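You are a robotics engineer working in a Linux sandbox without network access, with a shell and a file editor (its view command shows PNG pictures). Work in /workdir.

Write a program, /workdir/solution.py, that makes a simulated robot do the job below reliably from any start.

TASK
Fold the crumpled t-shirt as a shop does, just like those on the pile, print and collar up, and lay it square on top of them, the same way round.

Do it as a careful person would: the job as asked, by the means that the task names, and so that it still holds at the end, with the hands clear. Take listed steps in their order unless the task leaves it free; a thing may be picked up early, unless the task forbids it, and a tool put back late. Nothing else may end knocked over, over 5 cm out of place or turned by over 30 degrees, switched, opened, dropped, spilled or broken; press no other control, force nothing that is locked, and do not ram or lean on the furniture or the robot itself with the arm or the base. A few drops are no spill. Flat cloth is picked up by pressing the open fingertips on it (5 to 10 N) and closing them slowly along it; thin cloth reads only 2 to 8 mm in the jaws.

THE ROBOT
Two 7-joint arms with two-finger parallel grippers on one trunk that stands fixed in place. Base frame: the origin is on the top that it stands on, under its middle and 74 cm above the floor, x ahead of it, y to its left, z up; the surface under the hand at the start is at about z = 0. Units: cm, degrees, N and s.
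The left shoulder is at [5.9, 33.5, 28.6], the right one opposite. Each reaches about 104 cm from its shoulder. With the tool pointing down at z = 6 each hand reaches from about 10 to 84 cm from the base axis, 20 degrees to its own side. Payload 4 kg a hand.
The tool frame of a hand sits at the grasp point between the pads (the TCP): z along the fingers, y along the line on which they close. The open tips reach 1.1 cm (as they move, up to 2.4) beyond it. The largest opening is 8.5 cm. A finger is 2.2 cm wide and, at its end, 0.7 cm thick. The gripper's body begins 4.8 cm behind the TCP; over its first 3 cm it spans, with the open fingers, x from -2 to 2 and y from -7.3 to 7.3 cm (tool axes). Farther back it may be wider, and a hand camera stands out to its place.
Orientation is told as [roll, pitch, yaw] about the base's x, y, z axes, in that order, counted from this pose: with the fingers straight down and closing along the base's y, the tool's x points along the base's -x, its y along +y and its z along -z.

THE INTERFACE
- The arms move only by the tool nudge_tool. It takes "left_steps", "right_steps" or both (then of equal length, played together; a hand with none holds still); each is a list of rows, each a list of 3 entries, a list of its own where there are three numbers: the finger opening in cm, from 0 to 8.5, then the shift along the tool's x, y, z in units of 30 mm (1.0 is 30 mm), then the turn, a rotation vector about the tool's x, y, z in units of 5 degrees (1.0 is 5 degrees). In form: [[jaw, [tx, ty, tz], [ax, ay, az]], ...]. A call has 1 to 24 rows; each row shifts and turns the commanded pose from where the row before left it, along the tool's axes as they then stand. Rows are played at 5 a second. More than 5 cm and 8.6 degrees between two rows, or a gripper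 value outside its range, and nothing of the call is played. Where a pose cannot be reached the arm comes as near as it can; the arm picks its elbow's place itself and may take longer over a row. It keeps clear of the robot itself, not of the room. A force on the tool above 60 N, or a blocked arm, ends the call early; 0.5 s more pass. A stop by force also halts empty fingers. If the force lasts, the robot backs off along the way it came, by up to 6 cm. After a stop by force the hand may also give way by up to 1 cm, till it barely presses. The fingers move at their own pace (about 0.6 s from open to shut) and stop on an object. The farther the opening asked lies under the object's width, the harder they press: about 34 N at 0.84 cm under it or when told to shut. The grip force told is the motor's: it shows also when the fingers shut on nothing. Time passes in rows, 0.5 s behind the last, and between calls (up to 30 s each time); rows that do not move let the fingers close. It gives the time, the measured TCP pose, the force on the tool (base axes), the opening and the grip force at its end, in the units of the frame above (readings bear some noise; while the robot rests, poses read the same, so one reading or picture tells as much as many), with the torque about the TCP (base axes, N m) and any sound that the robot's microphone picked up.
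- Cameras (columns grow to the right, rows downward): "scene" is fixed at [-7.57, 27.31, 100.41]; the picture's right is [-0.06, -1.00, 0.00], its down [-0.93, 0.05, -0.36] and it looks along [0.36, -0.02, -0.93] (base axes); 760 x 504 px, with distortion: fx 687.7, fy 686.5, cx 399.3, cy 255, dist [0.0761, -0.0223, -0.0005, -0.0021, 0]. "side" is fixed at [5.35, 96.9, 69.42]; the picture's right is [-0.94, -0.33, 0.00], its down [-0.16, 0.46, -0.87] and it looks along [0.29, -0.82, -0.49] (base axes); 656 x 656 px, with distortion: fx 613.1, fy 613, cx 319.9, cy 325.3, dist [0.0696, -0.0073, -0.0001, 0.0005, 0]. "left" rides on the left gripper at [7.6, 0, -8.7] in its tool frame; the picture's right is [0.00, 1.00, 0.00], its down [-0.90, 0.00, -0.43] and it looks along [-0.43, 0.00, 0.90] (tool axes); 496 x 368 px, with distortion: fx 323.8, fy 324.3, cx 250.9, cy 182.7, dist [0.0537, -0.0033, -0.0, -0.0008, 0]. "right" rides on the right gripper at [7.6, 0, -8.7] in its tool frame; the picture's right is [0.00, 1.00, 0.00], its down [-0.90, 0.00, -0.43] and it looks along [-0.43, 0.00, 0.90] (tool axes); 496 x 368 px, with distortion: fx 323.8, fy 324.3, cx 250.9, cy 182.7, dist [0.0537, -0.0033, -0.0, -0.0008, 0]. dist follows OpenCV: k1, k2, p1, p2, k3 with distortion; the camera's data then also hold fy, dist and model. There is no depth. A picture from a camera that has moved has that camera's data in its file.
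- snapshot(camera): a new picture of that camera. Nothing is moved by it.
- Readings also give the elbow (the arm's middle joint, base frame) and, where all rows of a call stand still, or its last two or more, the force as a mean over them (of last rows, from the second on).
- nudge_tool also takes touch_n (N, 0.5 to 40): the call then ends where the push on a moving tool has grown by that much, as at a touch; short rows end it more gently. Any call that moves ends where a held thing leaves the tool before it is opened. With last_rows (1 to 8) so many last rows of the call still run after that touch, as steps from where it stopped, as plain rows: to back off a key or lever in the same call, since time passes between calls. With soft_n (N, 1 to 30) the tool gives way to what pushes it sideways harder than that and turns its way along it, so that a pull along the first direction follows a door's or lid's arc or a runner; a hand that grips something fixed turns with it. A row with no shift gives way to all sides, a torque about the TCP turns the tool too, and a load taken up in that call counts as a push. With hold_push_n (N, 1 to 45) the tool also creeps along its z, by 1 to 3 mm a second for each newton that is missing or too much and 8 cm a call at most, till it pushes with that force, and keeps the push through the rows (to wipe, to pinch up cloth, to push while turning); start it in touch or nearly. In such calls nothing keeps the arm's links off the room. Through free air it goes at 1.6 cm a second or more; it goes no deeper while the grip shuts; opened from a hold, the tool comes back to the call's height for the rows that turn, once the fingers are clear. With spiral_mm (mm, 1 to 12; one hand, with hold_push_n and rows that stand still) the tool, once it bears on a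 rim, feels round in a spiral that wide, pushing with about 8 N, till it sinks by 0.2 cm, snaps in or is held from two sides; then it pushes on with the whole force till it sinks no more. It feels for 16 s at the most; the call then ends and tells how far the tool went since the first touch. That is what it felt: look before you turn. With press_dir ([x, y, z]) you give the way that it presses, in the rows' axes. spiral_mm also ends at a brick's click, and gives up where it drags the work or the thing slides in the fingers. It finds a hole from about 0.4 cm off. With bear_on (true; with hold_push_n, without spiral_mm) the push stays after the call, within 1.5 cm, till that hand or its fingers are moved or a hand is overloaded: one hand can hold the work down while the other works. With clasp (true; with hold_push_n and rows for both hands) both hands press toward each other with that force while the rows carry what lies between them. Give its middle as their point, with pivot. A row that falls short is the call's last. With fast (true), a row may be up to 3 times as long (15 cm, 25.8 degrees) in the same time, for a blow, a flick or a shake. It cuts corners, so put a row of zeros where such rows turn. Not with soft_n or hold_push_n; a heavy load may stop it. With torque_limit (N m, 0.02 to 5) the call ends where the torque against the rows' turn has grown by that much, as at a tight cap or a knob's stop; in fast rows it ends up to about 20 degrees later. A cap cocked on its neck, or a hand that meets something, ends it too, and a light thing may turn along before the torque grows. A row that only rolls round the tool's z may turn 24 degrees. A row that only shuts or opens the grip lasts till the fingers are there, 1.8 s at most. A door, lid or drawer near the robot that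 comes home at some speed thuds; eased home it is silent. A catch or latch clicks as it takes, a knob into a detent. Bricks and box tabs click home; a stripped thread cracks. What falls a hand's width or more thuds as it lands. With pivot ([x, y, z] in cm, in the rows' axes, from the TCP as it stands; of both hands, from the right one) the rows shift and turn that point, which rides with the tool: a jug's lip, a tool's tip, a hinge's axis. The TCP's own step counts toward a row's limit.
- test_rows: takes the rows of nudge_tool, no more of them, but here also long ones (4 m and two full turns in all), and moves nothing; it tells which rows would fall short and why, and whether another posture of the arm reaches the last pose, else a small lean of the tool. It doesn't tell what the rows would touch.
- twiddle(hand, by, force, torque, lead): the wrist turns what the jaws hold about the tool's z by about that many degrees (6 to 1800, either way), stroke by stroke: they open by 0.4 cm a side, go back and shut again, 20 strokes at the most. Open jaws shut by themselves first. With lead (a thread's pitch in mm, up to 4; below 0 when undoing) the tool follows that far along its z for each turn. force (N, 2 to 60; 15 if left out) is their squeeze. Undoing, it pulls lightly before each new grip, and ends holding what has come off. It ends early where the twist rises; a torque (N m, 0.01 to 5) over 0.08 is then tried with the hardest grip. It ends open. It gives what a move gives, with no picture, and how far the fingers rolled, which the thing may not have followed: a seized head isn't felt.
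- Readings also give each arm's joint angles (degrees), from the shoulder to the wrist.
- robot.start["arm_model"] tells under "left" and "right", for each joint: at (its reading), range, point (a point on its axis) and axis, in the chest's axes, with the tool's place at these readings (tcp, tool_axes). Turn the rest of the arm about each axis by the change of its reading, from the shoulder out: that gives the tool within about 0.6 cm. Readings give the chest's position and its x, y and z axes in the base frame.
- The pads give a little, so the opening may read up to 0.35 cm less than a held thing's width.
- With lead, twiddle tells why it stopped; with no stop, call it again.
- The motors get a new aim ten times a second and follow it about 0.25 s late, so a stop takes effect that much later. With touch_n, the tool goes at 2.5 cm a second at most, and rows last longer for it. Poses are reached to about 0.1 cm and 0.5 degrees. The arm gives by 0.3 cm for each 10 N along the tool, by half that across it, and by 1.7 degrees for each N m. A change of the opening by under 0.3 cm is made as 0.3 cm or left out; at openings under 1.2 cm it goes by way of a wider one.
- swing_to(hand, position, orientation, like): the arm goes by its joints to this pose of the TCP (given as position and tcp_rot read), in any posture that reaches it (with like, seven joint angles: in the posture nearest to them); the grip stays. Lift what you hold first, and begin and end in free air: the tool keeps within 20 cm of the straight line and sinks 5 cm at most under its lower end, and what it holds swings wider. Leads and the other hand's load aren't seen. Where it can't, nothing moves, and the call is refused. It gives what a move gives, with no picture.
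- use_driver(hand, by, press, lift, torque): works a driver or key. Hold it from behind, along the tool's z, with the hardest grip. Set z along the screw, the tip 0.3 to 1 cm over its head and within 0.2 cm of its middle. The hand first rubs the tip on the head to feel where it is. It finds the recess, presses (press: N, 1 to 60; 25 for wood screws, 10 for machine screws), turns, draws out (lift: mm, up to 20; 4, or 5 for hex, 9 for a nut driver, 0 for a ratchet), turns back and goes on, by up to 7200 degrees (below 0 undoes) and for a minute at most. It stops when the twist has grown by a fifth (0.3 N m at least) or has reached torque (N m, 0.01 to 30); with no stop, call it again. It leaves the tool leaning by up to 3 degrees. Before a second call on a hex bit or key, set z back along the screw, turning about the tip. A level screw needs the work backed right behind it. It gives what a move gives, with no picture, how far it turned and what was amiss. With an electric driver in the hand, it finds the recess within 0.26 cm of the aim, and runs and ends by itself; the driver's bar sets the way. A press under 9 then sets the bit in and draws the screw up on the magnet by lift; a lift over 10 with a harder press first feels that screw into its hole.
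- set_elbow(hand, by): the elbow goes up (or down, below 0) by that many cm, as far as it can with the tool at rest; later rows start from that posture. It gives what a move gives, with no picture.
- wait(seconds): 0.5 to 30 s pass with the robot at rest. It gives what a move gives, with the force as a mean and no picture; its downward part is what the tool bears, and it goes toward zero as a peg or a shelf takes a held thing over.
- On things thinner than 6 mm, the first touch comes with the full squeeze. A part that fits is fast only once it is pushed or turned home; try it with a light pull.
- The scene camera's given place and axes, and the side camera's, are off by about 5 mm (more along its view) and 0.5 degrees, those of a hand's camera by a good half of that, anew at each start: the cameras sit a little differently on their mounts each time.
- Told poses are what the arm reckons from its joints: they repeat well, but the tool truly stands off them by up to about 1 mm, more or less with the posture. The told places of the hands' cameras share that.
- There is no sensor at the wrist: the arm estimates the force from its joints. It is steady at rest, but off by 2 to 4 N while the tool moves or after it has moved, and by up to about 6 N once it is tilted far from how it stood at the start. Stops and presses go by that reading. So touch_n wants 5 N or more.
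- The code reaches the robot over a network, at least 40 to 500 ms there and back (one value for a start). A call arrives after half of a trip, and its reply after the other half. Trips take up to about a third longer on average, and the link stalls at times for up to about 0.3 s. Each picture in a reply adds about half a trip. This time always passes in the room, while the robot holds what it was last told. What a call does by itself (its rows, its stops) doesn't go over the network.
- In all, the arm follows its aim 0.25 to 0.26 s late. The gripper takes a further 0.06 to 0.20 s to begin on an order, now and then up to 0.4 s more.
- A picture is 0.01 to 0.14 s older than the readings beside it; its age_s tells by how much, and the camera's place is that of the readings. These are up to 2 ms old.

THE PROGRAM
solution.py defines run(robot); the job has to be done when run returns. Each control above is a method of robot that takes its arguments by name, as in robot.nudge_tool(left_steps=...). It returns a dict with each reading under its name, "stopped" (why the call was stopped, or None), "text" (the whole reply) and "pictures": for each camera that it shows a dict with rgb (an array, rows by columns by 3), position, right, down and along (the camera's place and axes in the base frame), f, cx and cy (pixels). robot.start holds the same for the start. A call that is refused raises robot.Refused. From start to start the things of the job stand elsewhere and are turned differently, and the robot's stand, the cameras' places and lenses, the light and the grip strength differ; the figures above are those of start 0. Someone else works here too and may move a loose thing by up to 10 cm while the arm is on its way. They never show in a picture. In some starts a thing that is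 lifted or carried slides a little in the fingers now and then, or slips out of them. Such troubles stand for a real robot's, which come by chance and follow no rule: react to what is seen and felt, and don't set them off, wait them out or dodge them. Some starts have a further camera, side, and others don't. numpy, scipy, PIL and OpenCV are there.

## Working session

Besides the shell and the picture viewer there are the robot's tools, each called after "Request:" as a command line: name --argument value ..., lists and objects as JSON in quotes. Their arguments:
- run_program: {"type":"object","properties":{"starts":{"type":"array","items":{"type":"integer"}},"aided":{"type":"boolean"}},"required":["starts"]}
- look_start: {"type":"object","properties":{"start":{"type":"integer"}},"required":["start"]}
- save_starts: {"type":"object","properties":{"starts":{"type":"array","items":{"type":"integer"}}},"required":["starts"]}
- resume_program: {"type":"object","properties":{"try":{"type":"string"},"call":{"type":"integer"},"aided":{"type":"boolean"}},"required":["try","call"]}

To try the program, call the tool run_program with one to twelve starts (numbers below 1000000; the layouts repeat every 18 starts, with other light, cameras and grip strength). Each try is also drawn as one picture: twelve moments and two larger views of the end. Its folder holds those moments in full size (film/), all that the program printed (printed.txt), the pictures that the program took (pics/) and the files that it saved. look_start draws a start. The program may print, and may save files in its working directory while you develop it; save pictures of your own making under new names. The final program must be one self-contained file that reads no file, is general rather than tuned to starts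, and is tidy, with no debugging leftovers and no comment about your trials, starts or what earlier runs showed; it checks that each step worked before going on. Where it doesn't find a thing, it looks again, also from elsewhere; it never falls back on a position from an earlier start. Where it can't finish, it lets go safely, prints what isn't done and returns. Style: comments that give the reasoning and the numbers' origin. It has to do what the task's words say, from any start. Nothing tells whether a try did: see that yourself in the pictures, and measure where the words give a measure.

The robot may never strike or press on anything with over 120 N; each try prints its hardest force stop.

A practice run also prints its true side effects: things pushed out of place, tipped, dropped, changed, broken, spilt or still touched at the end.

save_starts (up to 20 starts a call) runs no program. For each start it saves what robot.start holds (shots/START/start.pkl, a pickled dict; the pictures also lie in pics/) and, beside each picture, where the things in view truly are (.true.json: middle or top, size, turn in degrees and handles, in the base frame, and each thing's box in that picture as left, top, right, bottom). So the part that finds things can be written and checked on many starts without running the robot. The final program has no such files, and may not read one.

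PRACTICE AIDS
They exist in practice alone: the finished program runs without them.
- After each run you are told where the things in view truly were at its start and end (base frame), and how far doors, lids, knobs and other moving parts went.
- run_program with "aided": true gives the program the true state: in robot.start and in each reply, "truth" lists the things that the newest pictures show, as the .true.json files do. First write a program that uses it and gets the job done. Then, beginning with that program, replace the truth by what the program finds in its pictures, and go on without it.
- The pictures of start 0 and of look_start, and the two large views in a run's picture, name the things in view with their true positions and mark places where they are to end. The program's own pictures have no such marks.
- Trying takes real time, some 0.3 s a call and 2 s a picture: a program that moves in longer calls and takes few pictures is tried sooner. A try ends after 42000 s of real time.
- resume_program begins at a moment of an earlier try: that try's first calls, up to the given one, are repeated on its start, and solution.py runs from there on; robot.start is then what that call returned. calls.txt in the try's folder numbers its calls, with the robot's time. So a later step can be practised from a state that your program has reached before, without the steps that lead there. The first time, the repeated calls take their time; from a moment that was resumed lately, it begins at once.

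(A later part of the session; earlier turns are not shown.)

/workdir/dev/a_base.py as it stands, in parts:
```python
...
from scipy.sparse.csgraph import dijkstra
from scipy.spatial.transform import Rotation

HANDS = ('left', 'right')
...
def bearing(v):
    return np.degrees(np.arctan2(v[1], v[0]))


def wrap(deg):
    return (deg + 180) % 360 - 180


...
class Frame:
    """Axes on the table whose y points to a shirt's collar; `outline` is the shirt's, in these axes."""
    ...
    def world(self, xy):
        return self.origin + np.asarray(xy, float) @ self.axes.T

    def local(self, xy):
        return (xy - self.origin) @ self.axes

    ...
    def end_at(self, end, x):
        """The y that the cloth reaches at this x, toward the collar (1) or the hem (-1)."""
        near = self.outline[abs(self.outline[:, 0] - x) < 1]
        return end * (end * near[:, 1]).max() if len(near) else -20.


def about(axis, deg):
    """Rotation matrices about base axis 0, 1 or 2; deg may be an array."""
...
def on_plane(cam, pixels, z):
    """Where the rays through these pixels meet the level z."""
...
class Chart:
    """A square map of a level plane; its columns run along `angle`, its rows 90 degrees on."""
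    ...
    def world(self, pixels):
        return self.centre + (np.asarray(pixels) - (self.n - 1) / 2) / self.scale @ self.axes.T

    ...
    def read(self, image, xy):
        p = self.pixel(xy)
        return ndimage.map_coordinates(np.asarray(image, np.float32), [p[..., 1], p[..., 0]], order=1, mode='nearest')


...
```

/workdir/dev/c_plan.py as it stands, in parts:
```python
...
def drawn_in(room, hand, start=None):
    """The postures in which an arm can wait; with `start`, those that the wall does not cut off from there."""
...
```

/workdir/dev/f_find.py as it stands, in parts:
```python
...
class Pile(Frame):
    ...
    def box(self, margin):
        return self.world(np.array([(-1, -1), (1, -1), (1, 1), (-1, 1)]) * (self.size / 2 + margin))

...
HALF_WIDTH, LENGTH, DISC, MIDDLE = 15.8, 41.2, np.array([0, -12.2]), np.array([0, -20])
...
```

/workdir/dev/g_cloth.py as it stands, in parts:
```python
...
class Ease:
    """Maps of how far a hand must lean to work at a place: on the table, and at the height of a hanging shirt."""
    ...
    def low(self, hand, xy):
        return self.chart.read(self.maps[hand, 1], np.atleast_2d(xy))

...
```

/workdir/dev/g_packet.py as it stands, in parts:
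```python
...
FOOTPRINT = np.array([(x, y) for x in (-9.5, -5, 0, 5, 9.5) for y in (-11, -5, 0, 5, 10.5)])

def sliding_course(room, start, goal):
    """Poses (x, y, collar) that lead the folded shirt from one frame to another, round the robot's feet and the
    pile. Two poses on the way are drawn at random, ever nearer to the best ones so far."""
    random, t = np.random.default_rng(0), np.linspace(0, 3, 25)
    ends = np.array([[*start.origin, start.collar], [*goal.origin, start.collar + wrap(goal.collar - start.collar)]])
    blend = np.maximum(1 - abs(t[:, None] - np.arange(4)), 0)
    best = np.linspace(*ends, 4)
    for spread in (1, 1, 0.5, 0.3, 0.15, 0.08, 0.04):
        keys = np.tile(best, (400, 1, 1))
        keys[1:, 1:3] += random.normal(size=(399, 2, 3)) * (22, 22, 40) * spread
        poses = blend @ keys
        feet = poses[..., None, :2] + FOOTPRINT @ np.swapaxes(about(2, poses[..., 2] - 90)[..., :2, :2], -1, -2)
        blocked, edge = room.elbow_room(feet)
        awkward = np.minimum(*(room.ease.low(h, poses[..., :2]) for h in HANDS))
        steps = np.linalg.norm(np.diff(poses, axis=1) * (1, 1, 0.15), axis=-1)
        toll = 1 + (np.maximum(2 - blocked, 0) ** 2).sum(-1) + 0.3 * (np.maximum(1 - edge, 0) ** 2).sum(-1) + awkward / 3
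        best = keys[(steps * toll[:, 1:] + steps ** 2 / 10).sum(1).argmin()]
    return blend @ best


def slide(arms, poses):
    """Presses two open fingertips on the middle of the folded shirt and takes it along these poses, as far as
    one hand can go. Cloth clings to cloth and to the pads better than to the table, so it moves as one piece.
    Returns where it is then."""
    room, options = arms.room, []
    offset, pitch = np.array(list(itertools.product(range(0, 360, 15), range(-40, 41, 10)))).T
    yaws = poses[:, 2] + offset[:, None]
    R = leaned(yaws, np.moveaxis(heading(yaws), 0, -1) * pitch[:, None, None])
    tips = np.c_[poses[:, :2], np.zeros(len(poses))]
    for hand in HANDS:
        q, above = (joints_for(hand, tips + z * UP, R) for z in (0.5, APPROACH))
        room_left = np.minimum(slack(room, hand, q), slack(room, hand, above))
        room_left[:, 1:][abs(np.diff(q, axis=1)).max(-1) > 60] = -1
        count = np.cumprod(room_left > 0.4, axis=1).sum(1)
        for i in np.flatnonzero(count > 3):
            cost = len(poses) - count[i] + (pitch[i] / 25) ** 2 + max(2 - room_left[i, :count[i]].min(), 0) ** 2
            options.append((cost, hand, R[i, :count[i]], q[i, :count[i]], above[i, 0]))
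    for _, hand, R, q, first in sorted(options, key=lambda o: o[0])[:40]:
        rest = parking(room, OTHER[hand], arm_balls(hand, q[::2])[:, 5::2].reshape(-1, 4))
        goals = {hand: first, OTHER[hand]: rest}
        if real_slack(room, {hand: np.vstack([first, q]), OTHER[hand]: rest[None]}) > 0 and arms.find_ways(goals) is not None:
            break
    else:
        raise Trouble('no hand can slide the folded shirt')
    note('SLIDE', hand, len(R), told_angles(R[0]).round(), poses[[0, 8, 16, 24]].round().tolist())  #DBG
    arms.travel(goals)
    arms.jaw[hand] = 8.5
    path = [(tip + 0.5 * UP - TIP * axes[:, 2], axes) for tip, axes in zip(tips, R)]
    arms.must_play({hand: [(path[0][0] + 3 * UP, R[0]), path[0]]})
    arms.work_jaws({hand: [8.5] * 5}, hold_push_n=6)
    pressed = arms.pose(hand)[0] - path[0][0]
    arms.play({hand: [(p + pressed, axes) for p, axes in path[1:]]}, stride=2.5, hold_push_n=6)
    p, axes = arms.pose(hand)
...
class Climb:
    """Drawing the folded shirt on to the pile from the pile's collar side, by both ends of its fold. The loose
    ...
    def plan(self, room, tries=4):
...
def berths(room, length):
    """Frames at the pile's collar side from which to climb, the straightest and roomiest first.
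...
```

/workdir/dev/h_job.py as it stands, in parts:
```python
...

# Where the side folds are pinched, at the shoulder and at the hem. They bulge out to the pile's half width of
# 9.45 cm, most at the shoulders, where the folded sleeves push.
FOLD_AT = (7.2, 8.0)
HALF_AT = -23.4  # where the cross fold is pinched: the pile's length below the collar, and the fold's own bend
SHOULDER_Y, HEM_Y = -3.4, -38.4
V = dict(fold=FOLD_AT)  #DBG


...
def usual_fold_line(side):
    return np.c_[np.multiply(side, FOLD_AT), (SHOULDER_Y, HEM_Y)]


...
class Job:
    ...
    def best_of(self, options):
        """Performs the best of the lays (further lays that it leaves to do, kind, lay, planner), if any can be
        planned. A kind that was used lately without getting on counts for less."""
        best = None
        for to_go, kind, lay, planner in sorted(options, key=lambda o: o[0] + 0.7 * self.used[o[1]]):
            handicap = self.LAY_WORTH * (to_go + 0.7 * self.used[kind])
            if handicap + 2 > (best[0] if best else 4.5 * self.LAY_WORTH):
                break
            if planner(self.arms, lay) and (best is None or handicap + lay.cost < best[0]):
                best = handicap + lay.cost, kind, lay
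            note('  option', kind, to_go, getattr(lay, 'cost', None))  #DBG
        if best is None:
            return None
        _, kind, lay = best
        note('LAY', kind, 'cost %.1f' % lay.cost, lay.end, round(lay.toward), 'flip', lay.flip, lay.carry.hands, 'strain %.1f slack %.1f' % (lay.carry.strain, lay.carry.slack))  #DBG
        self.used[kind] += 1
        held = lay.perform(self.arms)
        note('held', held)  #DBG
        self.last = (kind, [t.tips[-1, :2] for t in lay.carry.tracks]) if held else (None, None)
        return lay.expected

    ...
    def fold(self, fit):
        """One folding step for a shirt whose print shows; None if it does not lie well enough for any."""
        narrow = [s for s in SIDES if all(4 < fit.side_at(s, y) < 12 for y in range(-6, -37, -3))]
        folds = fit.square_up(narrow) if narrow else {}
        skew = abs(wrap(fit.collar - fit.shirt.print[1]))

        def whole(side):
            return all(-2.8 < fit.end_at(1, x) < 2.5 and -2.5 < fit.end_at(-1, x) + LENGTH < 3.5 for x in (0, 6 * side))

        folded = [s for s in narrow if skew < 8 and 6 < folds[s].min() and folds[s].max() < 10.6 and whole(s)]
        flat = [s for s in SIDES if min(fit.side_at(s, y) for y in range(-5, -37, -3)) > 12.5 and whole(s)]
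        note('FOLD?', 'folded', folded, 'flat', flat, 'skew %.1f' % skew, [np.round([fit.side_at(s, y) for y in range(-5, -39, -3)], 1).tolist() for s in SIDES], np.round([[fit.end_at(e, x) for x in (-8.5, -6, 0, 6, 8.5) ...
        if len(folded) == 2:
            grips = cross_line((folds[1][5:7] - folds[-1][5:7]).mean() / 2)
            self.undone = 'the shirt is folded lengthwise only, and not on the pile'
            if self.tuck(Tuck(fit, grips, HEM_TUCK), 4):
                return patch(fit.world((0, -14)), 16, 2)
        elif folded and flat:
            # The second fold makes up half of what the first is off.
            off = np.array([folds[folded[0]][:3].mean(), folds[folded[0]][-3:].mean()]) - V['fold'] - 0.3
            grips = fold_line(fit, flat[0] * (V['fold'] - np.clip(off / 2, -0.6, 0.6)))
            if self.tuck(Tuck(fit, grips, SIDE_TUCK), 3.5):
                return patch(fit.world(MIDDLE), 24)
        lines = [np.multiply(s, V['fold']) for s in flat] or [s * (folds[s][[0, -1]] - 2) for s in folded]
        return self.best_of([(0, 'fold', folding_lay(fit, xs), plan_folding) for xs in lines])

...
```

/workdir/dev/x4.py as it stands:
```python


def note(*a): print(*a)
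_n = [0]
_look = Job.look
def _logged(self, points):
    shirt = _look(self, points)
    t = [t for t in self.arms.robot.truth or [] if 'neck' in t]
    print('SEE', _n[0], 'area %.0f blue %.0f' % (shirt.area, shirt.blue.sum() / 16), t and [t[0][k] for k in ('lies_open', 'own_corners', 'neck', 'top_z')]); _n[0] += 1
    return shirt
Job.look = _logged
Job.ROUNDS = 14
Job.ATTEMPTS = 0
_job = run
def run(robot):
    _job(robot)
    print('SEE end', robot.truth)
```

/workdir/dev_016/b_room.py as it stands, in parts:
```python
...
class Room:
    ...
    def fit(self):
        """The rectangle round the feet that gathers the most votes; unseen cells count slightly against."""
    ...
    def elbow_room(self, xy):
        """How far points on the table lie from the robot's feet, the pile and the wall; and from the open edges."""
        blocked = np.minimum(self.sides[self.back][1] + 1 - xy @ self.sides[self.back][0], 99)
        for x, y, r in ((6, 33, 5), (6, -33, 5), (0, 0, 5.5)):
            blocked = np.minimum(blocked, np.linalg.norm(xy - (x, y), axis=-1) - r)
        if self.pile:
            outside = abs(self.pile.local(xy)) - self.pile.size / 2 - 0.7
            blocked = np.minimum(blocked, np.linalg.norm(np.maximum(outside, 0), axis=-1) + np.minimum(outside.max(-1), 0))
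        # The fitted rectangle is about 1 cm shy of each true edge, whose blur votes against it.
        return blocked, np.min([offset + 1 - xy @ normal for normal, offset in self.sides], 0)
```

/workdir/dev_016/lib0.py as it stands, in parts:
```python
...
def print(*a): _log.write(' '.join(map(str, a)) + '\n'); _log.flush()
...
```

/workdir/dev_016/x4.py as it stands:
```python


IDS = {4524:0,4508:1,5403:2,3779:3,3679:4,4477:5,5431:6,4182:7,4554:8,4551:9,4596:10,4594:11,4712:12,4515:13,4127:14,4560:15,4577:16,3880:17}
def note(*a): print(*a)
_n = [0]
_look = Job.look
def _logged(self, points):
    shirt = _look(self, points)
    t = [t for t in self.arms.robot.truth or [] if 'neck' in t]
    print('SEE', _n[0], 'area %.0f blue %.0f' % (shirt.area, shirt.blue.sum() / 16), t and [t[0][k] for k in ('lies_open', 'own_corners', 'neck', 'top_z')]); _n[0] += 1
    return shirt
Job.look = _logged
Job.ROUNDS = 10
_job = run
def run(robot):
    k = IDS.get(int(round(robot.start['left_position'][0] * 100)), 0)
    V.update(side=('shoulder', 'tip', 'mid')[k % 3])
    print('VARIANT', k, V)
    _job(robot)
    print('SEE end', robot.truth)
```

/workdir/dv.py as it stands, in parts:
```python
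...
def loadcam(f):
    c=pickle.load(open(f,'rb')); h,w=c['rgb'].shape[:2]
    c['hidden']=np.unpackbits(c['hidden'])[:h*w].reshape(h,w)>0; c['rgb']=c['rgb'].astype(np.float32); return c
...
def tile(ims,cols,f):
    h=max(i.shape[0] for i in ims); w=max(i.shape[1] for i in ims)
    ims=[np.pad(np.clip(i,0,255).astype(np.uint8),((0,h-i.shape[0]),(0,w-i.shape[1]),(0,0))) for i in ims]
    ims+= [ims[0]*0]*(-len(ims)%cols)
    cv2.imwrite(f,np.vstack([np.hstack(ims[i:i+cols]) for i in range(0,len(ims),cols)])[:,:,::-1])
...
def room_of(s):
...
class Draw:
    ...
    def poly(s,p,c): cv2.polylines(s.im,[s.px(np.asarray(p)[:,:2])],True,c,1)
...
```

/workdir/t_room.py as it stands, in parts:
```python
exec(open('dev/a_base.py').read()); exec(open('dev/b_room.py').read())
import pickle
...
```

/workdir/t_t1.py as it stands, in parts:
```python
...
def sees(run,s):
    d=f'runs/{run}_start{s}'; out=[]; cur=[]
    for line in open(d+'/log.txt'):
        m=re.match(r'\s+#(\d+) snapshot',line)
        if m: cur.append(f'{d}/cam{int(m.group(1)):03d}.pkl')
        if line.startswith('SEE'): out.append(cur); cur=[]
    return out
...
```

View /workdir/view/a.png

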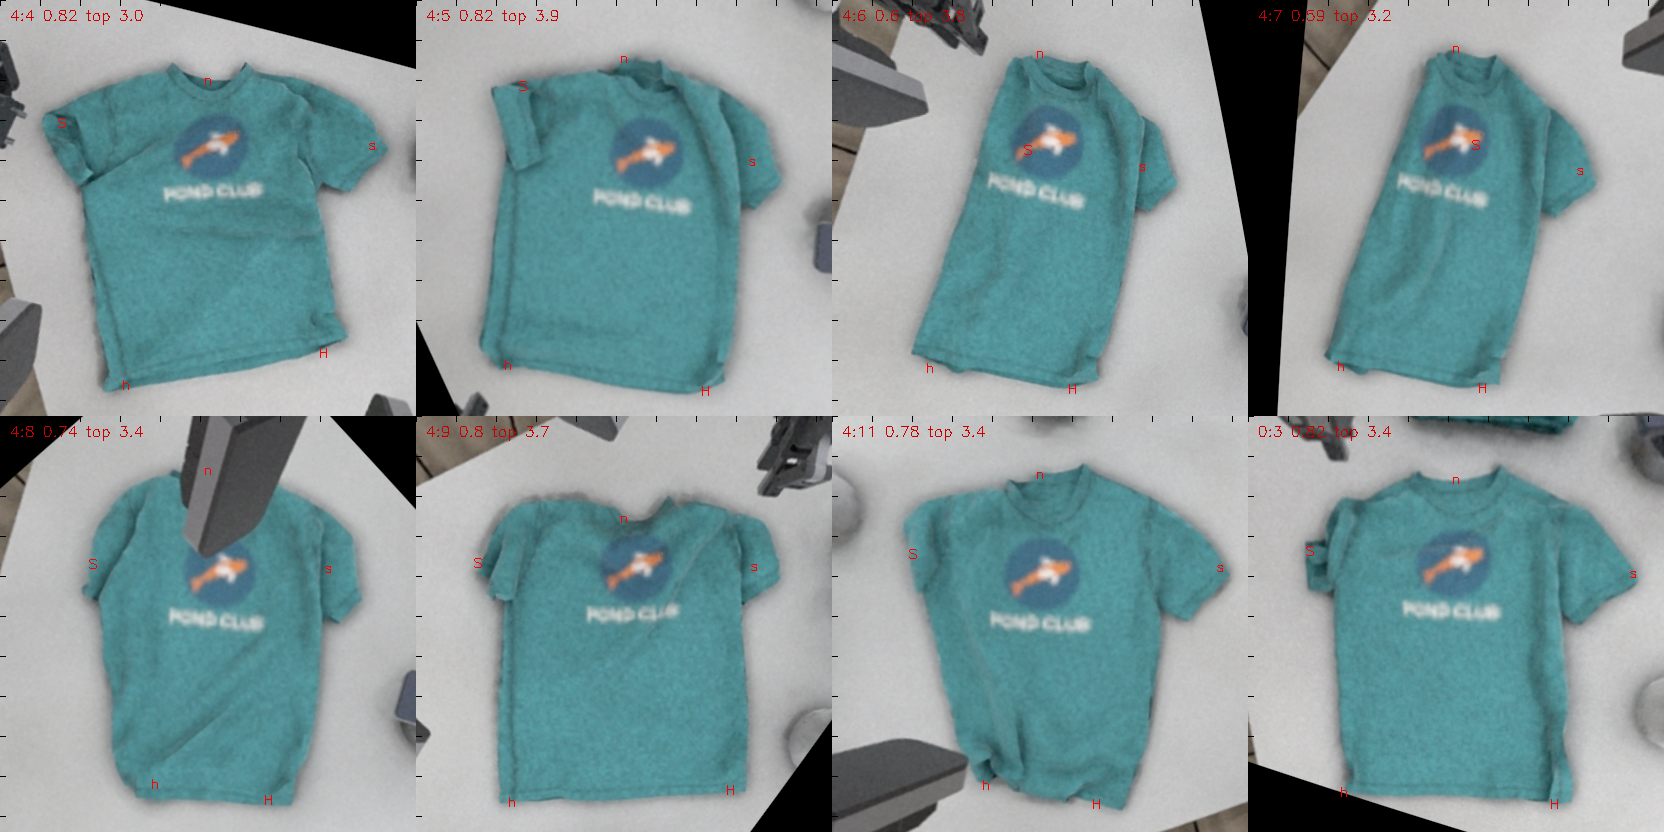

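```bash
cd /workdir && python3 - <<'EOF'
s=open('dev/g_packet.py').read()
a=s.index('def sliding_course'); b=s.index('def slide(')
s=s[:a]+'''def sliding_course(room, start, goal):
    """Poses (x, y, collar) that lead the folded shirt from one frame to another, round the robot's feet and the
    pile: the cheapest way through a lattice of poses 3 cm and 12 degrees apart, smoothed."""
    cells = Chart(goal.world((1.5, 1.5)), 135, 1 / 3, goal.collar - 90).cells().reshape(-1, 2)
    cells, turn = cells[room.elbow_room(cells)[1] > 2], wrap(goal.collar - start.collar)
    poses = np.array([(*xy, collar) for collar in goal.collar - 12 * np.arange(round(turn / 12) * (turn < 0) - 5,
                                                                               round(turn / 12) * (turn > 0) + 6) for xy in cells])
    blocked, edge = room.elbow_room(poses[:, None, :2] + FOOTPRINT @ np.swapaxes(about(2, poses[:, 2] - 90)[:, :2, :2], 1, 2))
    awkward = np.minimum(*(room.ease.low(h, poses[:, :2]) for h in HANDS))
    toll = 1 + (np.maximum(2.5 - blocked, 0) ** 2).sum(1) + 0.3 * (np.maximum(1 - edge, 0) ** 2).sum(1) + awkward / 3
    scale = (1, 1, 0.25)  # a turn by 4 degrees moves the corners by 1 cm
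    tree, ends = cKDTree(poses * scale), np.array([[*start.origin, goal.collar - turn], [*goal.origin, goal.collar]])
    graph = tree.sparse_distance_matrix(tree, 5.3, output_type='coo_matrix')
    graph.data *= toll[graph.row] + toll[graph.col]
    first, last = tree.query(ends * scale)[1]
    way, before = [first], dijkstra(graph.tocsr(), indices=last, return_predecessors=True)[1]
    while before[way[-1]] >= 0:
        way.append(before[way[-1]])
    course = np.vstack([ends[0], poses[way[1:-1]], ends[1]])
    course[1:-1] = (course[:-2] + course[1:-1] + course[2:]) / 3
    return course


'''+s[b:]
s=s.replace("for i in np.flatnonzero(count > 3):","for i in np.flatnonzero(count >= min(len(poses), 3)):")
s=s.replace("poses[[0, 8, 16, 24]].round().tolist()","len(poses), poses[::4].round().tolist()")
open('dev/g_packet.py','w').write(s)
s=open('dev/a_base.py').read()
s=s.replace("from scipy.spatial.transform","from scipy.spatial import cKDTree\nfrom scipy.spatial.transform")
open('dev/a_base.py','w').write(s)
EOF
cat > t_s.py <<'EOF'
from dv import *
import sys
def note(*a): print(*a)
ims=[]
for s in map(int,sys.argv[1:]):
    room,t=room_of(s); room.waiting={h:drawn_in(room,h) for h in HANDS}; room.ease=Ease(room); p=room.pile; t0=time.time()
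    B=berths(room,23); k=next((i for i,f in enumerate(B[:14]) if Climb(f,23).plan(room)),None); t1=time.time()
    st=Frame(np.array((25.,24) if s==0 else t['centre'][:2]),257 if s==0 else room.angle+90*(s%4)); g=B[k or 0]
    P=sliding_course(room,st,g); bl,ed=room.elbow_room(g.world(FOOTPRINT))
    n,o=room.sides[room.back]
    print(s,k,'berth',p.local(g.origin).round(1),round(wrap(g.collar-p.collar)),'blocked %.1f edge %.1f'%(bl.min(),ed.min()),'corridor %.1f'%(o+1-(p.box(0)@n).max()),'facing %.0f'%wrap(p.collar-bearing(n)),'%.0f %.1f s'%(t1-t0,time.time()-t1))
    d=Draw(room,str(s))
    for q in P[::2]: d.poly(Frame(q[:2],q[2]).world([(-9.5,-11),(9.5,-11),(9.5,10.5),(-9.5,10.5)]),(200,0,0))
    d.poly(g.world([(-9.5,-11),(9.5,-11),(9.5,10.5),(-9.5,10.5)]),(0,0,200)); ims.append(d.im[::1,::1])
tile([cv2.resize(i,(340,340),interpolation=cv2.INTER_AREA) for i in ims],6,'view/a.png')
EOF
OMP_NUM_THREADS=1 python3 t_s.py $(seq 0 17)
```

```text
0 0 berth [ 0. 27.] 0 blocked -0.8 edge -0.8 corridor 24.0 facing -18 2 0.2 s
1 0 berth [-0. 27.] 0 blocked 3.8 edge 10.5 corridor 35.2 facing -34 2 0.2 s
2 0 berth [ 0.  26.9] 0 blocked 3.8 edge 8.5 corridor 34.5 facing -3 3 0.2 s
3 0 berth [-3. 27.] 0 blocked 0.7 edge 0.7 corridor 20.6 facing 34 0 0.2 s
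4 0 berth [-0.  26.9] 0 blocked 0.8 edge 0.8 corridor 25.9 facing -15 2 0.1 s
5 0 berth [ 9.  26.9] 0 blocked -2.8 edge -2.8 corridor 21.9 facing -7 2 0.1 s
6 0 berth [-3.  26.9] 0 blocked -1.5 edge -1.5 corridor 22.1 facing 19 1 0.2 s
7 0 berth [ 3.  26.9] 0 blocked 0.7 edge 0.7 corridor 20.6 facing -34 2 0.1 s
8 0 berth [-6. 27.] 0 blocked -0.3 edge -0.3 corridor 19.4 facing 30 2 0.1 s
9 0 berth [-3.  26.9] 0 blocked -1.2 edge -1.2 corridor 23.3 facing 14 2 0.1 s
10 0 berth [-0. 27.] 0 blocked 3.8 edge 9.9 corridor 34.6 facing 18 1 0.3 s
11 0 berth [-3.  26.9] 0 blocked -0.1 edge -0.1 corridor 22.7 facing 23 1 0.2 s
12 0 berth [-3.  26.9] 0 blocked -1.2 edge -1.2 corridor 24.0 facing 9 1 0.1 s
13 0 berth [ 0.  26.9] 0 blocked 3.8 edge 7.9 corridor 33.4 facing 11 2 0.1 s
14 None berth [-0. 27.] 0 blocked 0.3 edge 0.3 corridor 25.3 facing -16 1 0.1 s
15 1 berth [-3. 27.] 0 blocked 3.8 edge 8.9 corridor 34.6 facing -18 2 0.1 s
16 0 berth [ 0. 27.] 0 blocked 0.1 edge 0.1 corridor 21.8 facing 34 1 0.1 s
17 0 berth [-0.  26.9] 0 blocked -0.6 edge -0.6 corridor 22.8 facing 26 1 0.2 s
```

View /workdir/view/a.png

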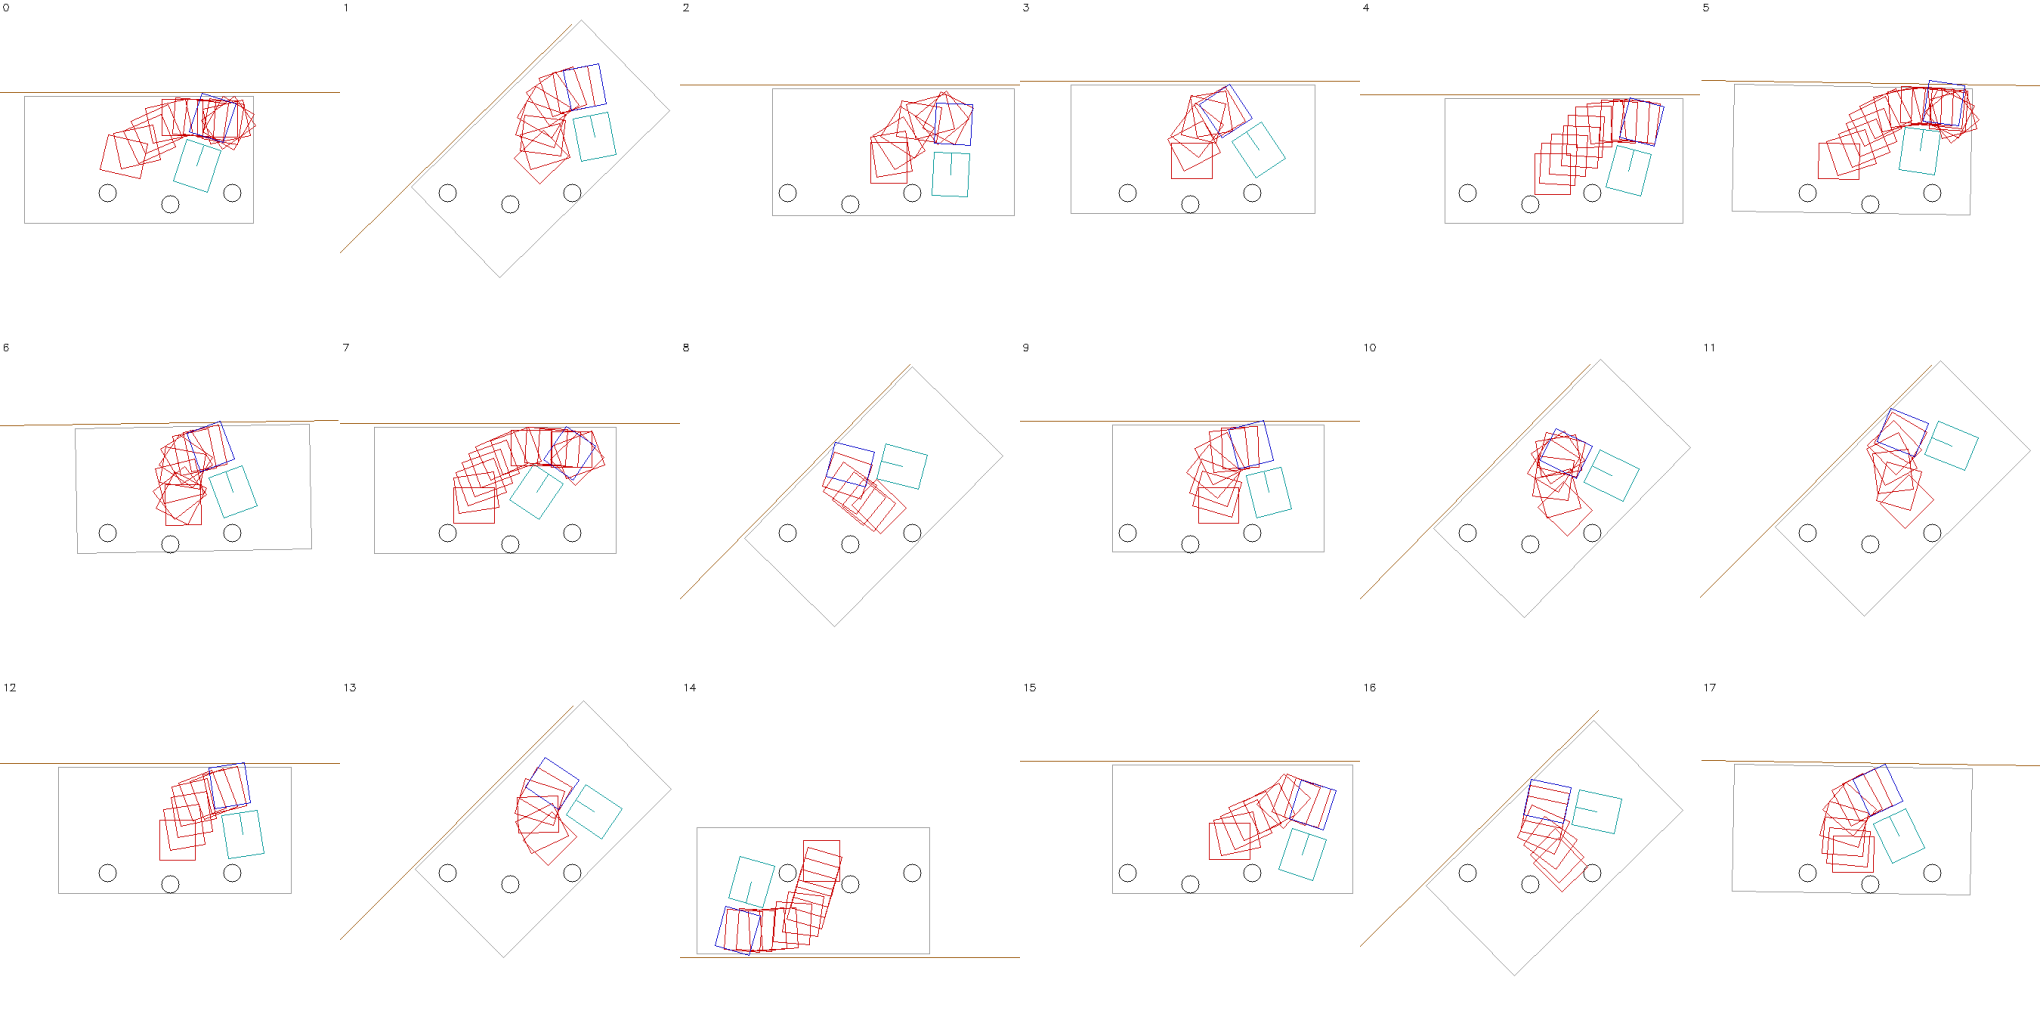

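```bash
cd /workdir && cat > t_w2.py <<'EOF'
from dv import *
from t_t1 import sees
ims=[]
for s,k in ((6,8),(9,7),(0,7),(11,8)):
    c=loadcam(sees('023',s)[k][0]); im=cv2.resize(c['rgb'],None,fx=1.5,fy=1.5,interpolation=cv2.INTER_CUBIC); ims.append(255*(im.clip(0,255)/255)**.6); print(c['position'].round(0))
tile(ims,2,'view/a.png')
EOF
python3 t_w2.py
```

```text
[ 51. -19.  48.]
[ 52. -32.  48.]
[ 45. -23.  48.]
[ 59. -17.  48.]
```

View /workdir/view/a.png

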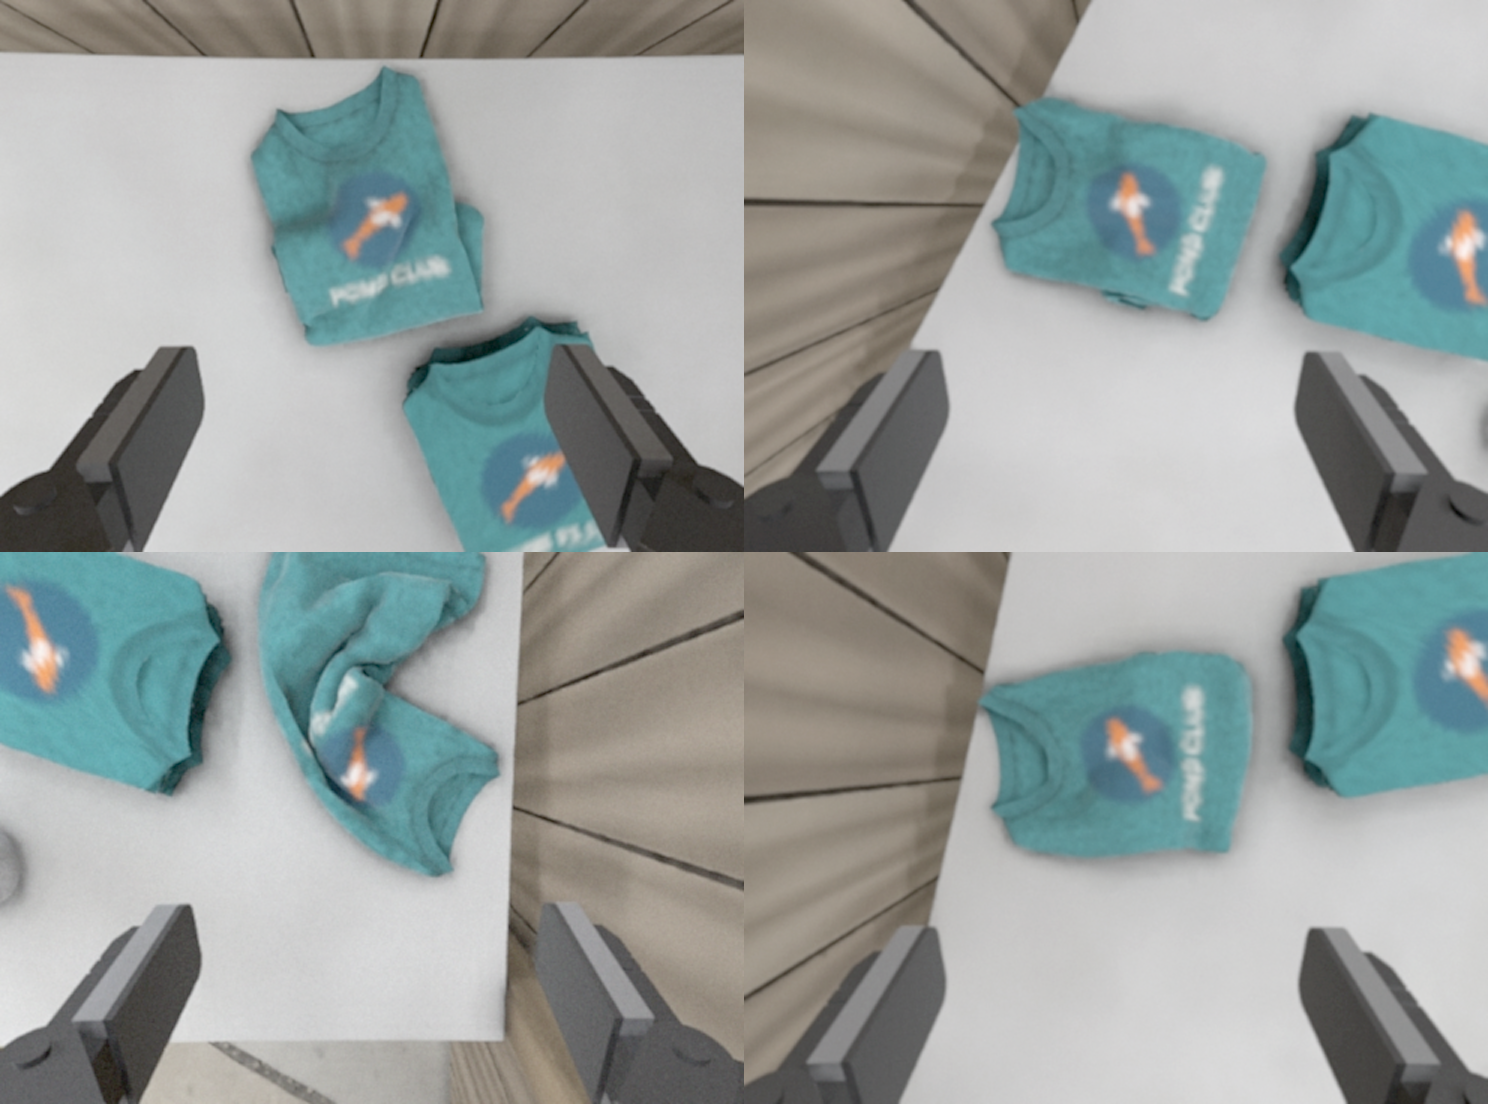

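```bash
cd /workdir && python3 - <<'EOF'
from dv import *
from t_t1 import sees
c=loadcam(sees('023',0)[7][0])
print(on_plane(c,[(449/1.5,(1075-552)/1.5)],-74),on_plane(c,[(504/1.5,(1030-552)/1.5),(523/1.5,20/1.5)],0))
room,_=room_of(0); print(room.sides[room.back])
EOF
cat t_l2.py | head -40; cat fake.py | head -60
```

```text
[[  65.32400109 -106.6184987 ]] [[ 58.8214247  -50.60260095]
 [ 58.78033546  -5.76914433]]
(array([1., 0.]), np.float64(57.0))
from dv import *
room,sh=room_of(12)
e=Ease(room)
np.set_printoptions(linewidth=250,precision=1,suppress=True)
ys=np.arange(56,-41,-6)
for z in (1,45):
    print('z',z,'   ',ys)
    for x in range(60,0,-4):
        print('%3d'%x,' '.join('%4.1f'%v for v in e.chart.read(e.maps['left',z],np.c_[np.full(len(ys),x),ys])))
print(room.walls, room.corners)
"""kinematic stand-in for quick offline checks of the planning code"""
import pickle,json,numpy as np,glob,sys,os
class Fake:
    class Refused(Exception): pass
    def __init__(s,i,G):
        s.G=G; s.start=pickle.load(open(f'/workdir/shots/{i}/start.pkl','rb')); s.st=dict(s.start)
        T={}
        for f in sorted(glob.glob(f'/workdir/shots/{i}/pics/*.true.json')):
            for t in json.load(open(f))['things']: T[tuple(t['centre'])]=t
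        s.start['truth']=list(T.values()); s.st['text']=''
    def _set(s,h,p,R,q):
        s.st=dict(s.st); s.st[h+'_position']=np.round(p,2).tolist(); s.st[h+'_tcp_rot']=s.G['told_angles'](R).round(1).tolist(); s.st[h+'_joint angles']=list(q)
    def swing_to(s,hand,position,orientation,like):
        s._set(hand,position,s.G['tool'](orientation[2],orientation[1],orientation[0]),like); return s.st
    def nudge_tool(s,**kw):
        G=s.G
        for h in('left','right'):
            if h+'_steps' in kw:
                r=s.st[h+'_tcp_rot']; p=np.array(s.st[h+'_position']); R=G['tool'](r[2],r[1],r[0])
                for j,t,a in kw[h+'_steps']:
                    p=p+R@np.array(t)*3; R=R@G['Rotation'].from_rotvec(np.array(a)*5,degrees=True).as_matrix()
                s._set(h,p,R,G['inverse'](h,p,R)); s.st[h+'_finger_gap']=max(j,.4)
        return s.st
    def wait(s,seconds): return s.st
    def snapshot(s,camera):
        cam=dict(s.start['pictures'][camera]); cam['rgb']=cam['rgb']*0+1
        if camera in('left','right'):
            r=s.st[camera+'_tcp_rot']; R=s.G['tool'](r[2],r[1],r[0]); cam.update(position=s.st[camera+'_position']+R@s.G['LENS'],right=R[:,1],down=R@(-.902,0,-.431),along=R@(-.431,0,.902))
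        return {'pictures':{camera:cam}}
if __name__=='__main__':
    os.makedirs('/tmp/fk',exist_ok=True); os.chdir('/tmp/fk')
    for i in map(int,sys.argv[1:]):
        G={}; exec(open('/workdir/solution.py').read(),G); G['run'](Fake(i,G)); print('==',i); os.system("grep -v '^        ' log.txt | cut -c1-150")
```

```bash
cd /workdir && python3 - <<'EOF'
def sub(f,*pairs):
    s=open(f).read()
    for a,b in zip(pairs[::2],pairs[1::2]):
        assert s.count(a)==1,(f,a,s.count(a))
        s=s.replace(a,b)
    open(f,'w').write(s)
open('ed.py','w').write('''def sub(f,*pairs):
    f='/workdir/dev/'+f+'.py'; s=open(f).read()
    for a,b in zip(pairs[::2],pairs[1::2]):
        assert s.count(a)==1,(f,a,s.count(a))
        s=s.replace(a,b)
    open(f,'w').write(s)
''')
sub('dev/b_room.py',"blocked = np.minimum(self.sides[self.back][1] + 1 - xy @ self.sides[self.back][0], 99)","blocked = self.sides[self.back][1] + 5 - xy @ self.sides[self.back][0]  # the wall itself stands about 5 cm off")
sub('dev/h_job.py',
"""# Where the side folds are pinched, at the shoulder and at the hem. They bulge out to the pile's half width of
# 9.45 cm, most at the shoulders, where the folded sleeves push.
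FOLD_AT = (7.2, 8.0)
""","""# How far out the side folds are pinched. They bulge to the pile's half width of 9.45 cm at the shoulders, where the
# folded sleeves push, and to a little less at the hem, which so stays hidden under the upper half.
FOLD_AT = 7.8
""",
"V = dict(fold=FOLD_AT)  #DBG\n","",
"return np.c_[np.multiply(side, FOLD_AT), (SHOULDER_Y, HEM_Y)]","return np.array([(side * FOLD_AT, SHOULDER_Y), (side * FOLD_AT, HEM_Y)])",
"""            return all(-2.8 < fit.end_at(1, x) < 2.5 and -2.5 < fit.end_at(-1, x) + LENGTH < 3.5 for x in (0, 6 * side))
""","""            return (-2.8 < fit.end_at(1, 0) < 2.5 and -1.6 < fit.end_at(1, 6 * side) < 2.5
                    and all(abs(fit.end_at(-1, x) + LENGTH) < 3.5 for x in (0, 6 * side)))
""",
"folds[folded[0]][-3:].mean()]) - V['fold'] - 0.3","folds[folded[0]][-3:].mean()]) - FOLD_AT",
"flat[0] * (V['fold'] - np.clip","flat[0] * (FOLD_AT - np.clip",
"lines = [np.multiply(s, V['fold']) for s in flat]","lines = [(s * FOLD_AT, s * FOLD_AT) for s in flat]",
"key=lambda o: o[0] + 0.7 * self.used[o[1]]","key=lambda o: o[0] + self.used[o[1]]",
"(to_go + 0.7 * self.used[kind])","(to_go + self.used[kind])",
)
EOF
./build.sh dev/x4.py; (OMP_NUM_THREADS=1 python3 dry.py 8 16 > /tmp/d1.txt 2>&1 &  OMP_NUM_THREADS=1 timeout 500 python3 dry.py 14 1 13 > /tmp/d2.txt 2>&1; wait); cat /tmp/d1.txt /tmp/d2.txt | cut -c1-140
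```

```text
LAY tip cost 1.4 [51. -9.] 330 flip False ['left'] strain 0.0 slack 1.0
LAY pair cost 10.9 [15.  3.] 136 flip False ['right', 'left'] strain 5.4 slack 0.1
LAY side cost 36.6 [ 6. -3.] 150 flip False ['right', 'left'] strain 4.6 slack 0.2
LAY fold cost 27.7 [15.  0.] 150 flip False ['right', 'left'] strain 10.4 slack 0.3
TUCK ['right', 'left'] strain 3.0 slack 0.8
TUCK ['left', 'right'] strain 0.9 slack 1.0
SLIDE right 16 [   0.  -10. -119.] 16 [[19.0, -9.0, 241.0], [29.0, 0.0, 195.0], [30.0, 3.0, 147.0], [38.0, 1.0, 99.0]]
CLIMB ['left', 'right'] strain 2.7 slack 0.9 [[[0.0, 0.0], [-9.0, 9.0]], [[8.0, 0.0], [0.0, -9.0]]]
== 8 43 s
LAY tip cost 5.5 [ 51. -18.] 330 flip False ['left'] strain 0.3 slack 1.0
LAY tip cost 1.4 [18. 12.] 134 flip False ['right'] strain 0.2 slack 1.8
LAY tip cost 0.4 [ 54. -18.] 330 flip False ['right'] strain 0.0 slack 1.1
LAY tip cost 1.3 [18. 12.] 134 flip False ['right'] strain 0.2 slack 1.6
LAY tip cost 0.4 [ 54. -18.] 330 flip False ['right'] strain 0.0 slack 1.1
LAY tip cost 1.3 [18. 12.] 134 flip False ['right'] strain 0.2 slack 1.6
LAY tip cost 0.4 [ 54. -18.] 330 flip False ['right'] strain 0.0 slack 1.1
LAY tip cost 1.3 [18. 12.] 134 flip False ['right'] strain 0.2 slack 1.6
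LAY tip cost 0.4 [ 54. -18.] 330 flip False ['right'] strain 0.0 slack 1.1
LAY tip cost 1.3 [18. 12.] 134 flip False ['right'] strain 0.2 slack 1.6
LAY tip cost 0.4 [ 54. -18.] 330 flip False ['right'] strain 0.0 slack 1.1
LAY tip cost 1.3 [18. 12.] 134 flip False ['right'] strain 0.2 slack 1.6
LAY tip cost 0.4 [ 54. -18.] 330 flip False ['right'] strain 0.0 slack 1.1
LAY tip cost 1.3 [18. 12.] 134 flip False ['right'] strain 0.2 slack 1.6
Not done: the shirt is not yet spread out, folded or on the pile (it would not lie well enough).
== 16 23 s
LAY tip cost 7.3 [12. 15.] 0 flip False ['left'] strain 4.4 slack 0.6
LAY tip cost 4.0 [-12.  15.] 180 flip False ['left'] strain 0.7 slack 0.9
LAY tip cost 3.3 [12. 15.] 0 flip False ['left'] strain 1.3 slack 0.8
LAY tip cost 4.0 [-12.  15.] 180 flip False ['left'] strain 0.7 slack 0.9
LAY tip cost 3.3 [12. 15.] 0 flip False ['left'] strain 1.3 slack 0.8
LAY tip cost 4.0 [-12.  15.] 180 flip False ['left'] strain 0.7 slack 0.9
LAY tip cost 3.3 [12. 15.] 0 flip False ['left'] strain 1.3 slack 0.8
LAY tip cost 4.0 [-12.  15.] 180 flip False ['left'] strain 0.7 slack 0.9
LAY tip cost 3.3 [12. 15.] 0 flip False ['left'] strain 1.3 slack 0.8
LAY tip cost 4.0 [-12.  15.] 180 flip False ['left'] strain 0.7 slack 0.9
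LAY tip cost 3.3 [12. 15.] 0 flip False ['left'] strain 1.3 slack 0.8
LAY tip cost 4.0 [-12.  15.] 180 flip False ['left'] strain 0.7 slack 0.9
LAY tip cost 3.3 [12. 15.] 0 flip False ['left'] strain 1.3 slack 0.8
LAY tip cost 4.0 [-12.  15.] 180 flip False ['left'] strain 0.7 slack 0.9
Not done: the shirt is not yet spread out, folded or on the pile (it would not lie well enough).
== 14 29 s
LAY tip cost 0.4 [36. 12.] 104 flip False ['right'] strain 0.3 slack 1.6
LAY pair cost 1.2 [45.  0.] 44 flip True ['left', 'right'] strain 0.3 slack 1.1
LAY shoulders cost 3.2 [21.  0.] 150 flip False ['right', 'left'] strain 2.1 slack 0.8
LAY fold cost 2.6 [51. -3.] 44 flip False ['left', 'right'] strain 2.0 slack 2.3
TUCK ['left', 'right'] strain 0.3 slack 1.7
LAY fold cost 1.7 [42.  0.] 60 flip False ['left', 'right'] strain 1.1 slack 1.1
TUCK ['left', 'right'] strain 0.8 slack 2.6
TUCK ['right', 'left'] strain 1.4 slack 1.4
SLIDE right 15 [  0.   0. 165.] 15 [[34.0, -3.0, 150.0], [48.0, -12.0, 107.0], [59.0, -22.0, 59.0], [61.0, -34.0, 15.0]]
CLIMB ['left', 'right'] strain 4.5 slack 0.9 [[[2.0, 32.0], [-9.0, 18.0]], [[0.0, 0.0], [-9.0, -9.0]]]
== 1 31 s
LAY tip cost 0.6 [33.  6.] 120 flip False ['right'] strain 0.2 slack 1.4
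LAY pair cost 3.5 [39.  3.] 60 flip True ['left', 'right'] strain 1.3 slack 0.7
LAY shoulders cost 4.0 [ 33. -24.] 285 flip False ['right', 'left'] strain 2.9 slack 1.0
LAY fold cost 3.8 [39.  3.] 60 flip False ['right', 'left'] strain 2.1 slack 0.5
TUCK ['right', 'left'] strain 0.9 slack 1.8
TUCK ['left', 'right'] strain 2.8 slack 0.7
SLIDE right 8 [ 0.  0. 75.] 8 [[40.0, -7.0, -30.0], [47.0, -15.0, 20.0]]
CLIMB ['left', 'right'] strain 5.8 slack 0.8 [[[-8.0, 3.0], [0.0, 27.0]], [[0.0, 0.0], [0.0, -9.0]]]
== 13 25 s
```

```bash
cd /workdir && python3 dry.py view 8 16 14 && python3 - <<'EOF'
import cv2,numpy as np
a=cv2.imread('/workdir/view/a.png')[:,:1800]
ims=[cv2.resize(cv2.imread(f'/workdir/shots/{s}/pics/'+[f for f in __import__('os').listdir(f'/workdir/shots/{s}/pics') if f.endswith('scene.png')][0]),(600,398)) for s in (8,16,14)]
cv2.imwrite('/workdir/view/a.png',np.vstack([a,np.hstack(ims)]))
EOF
```

```text
(no output)
```

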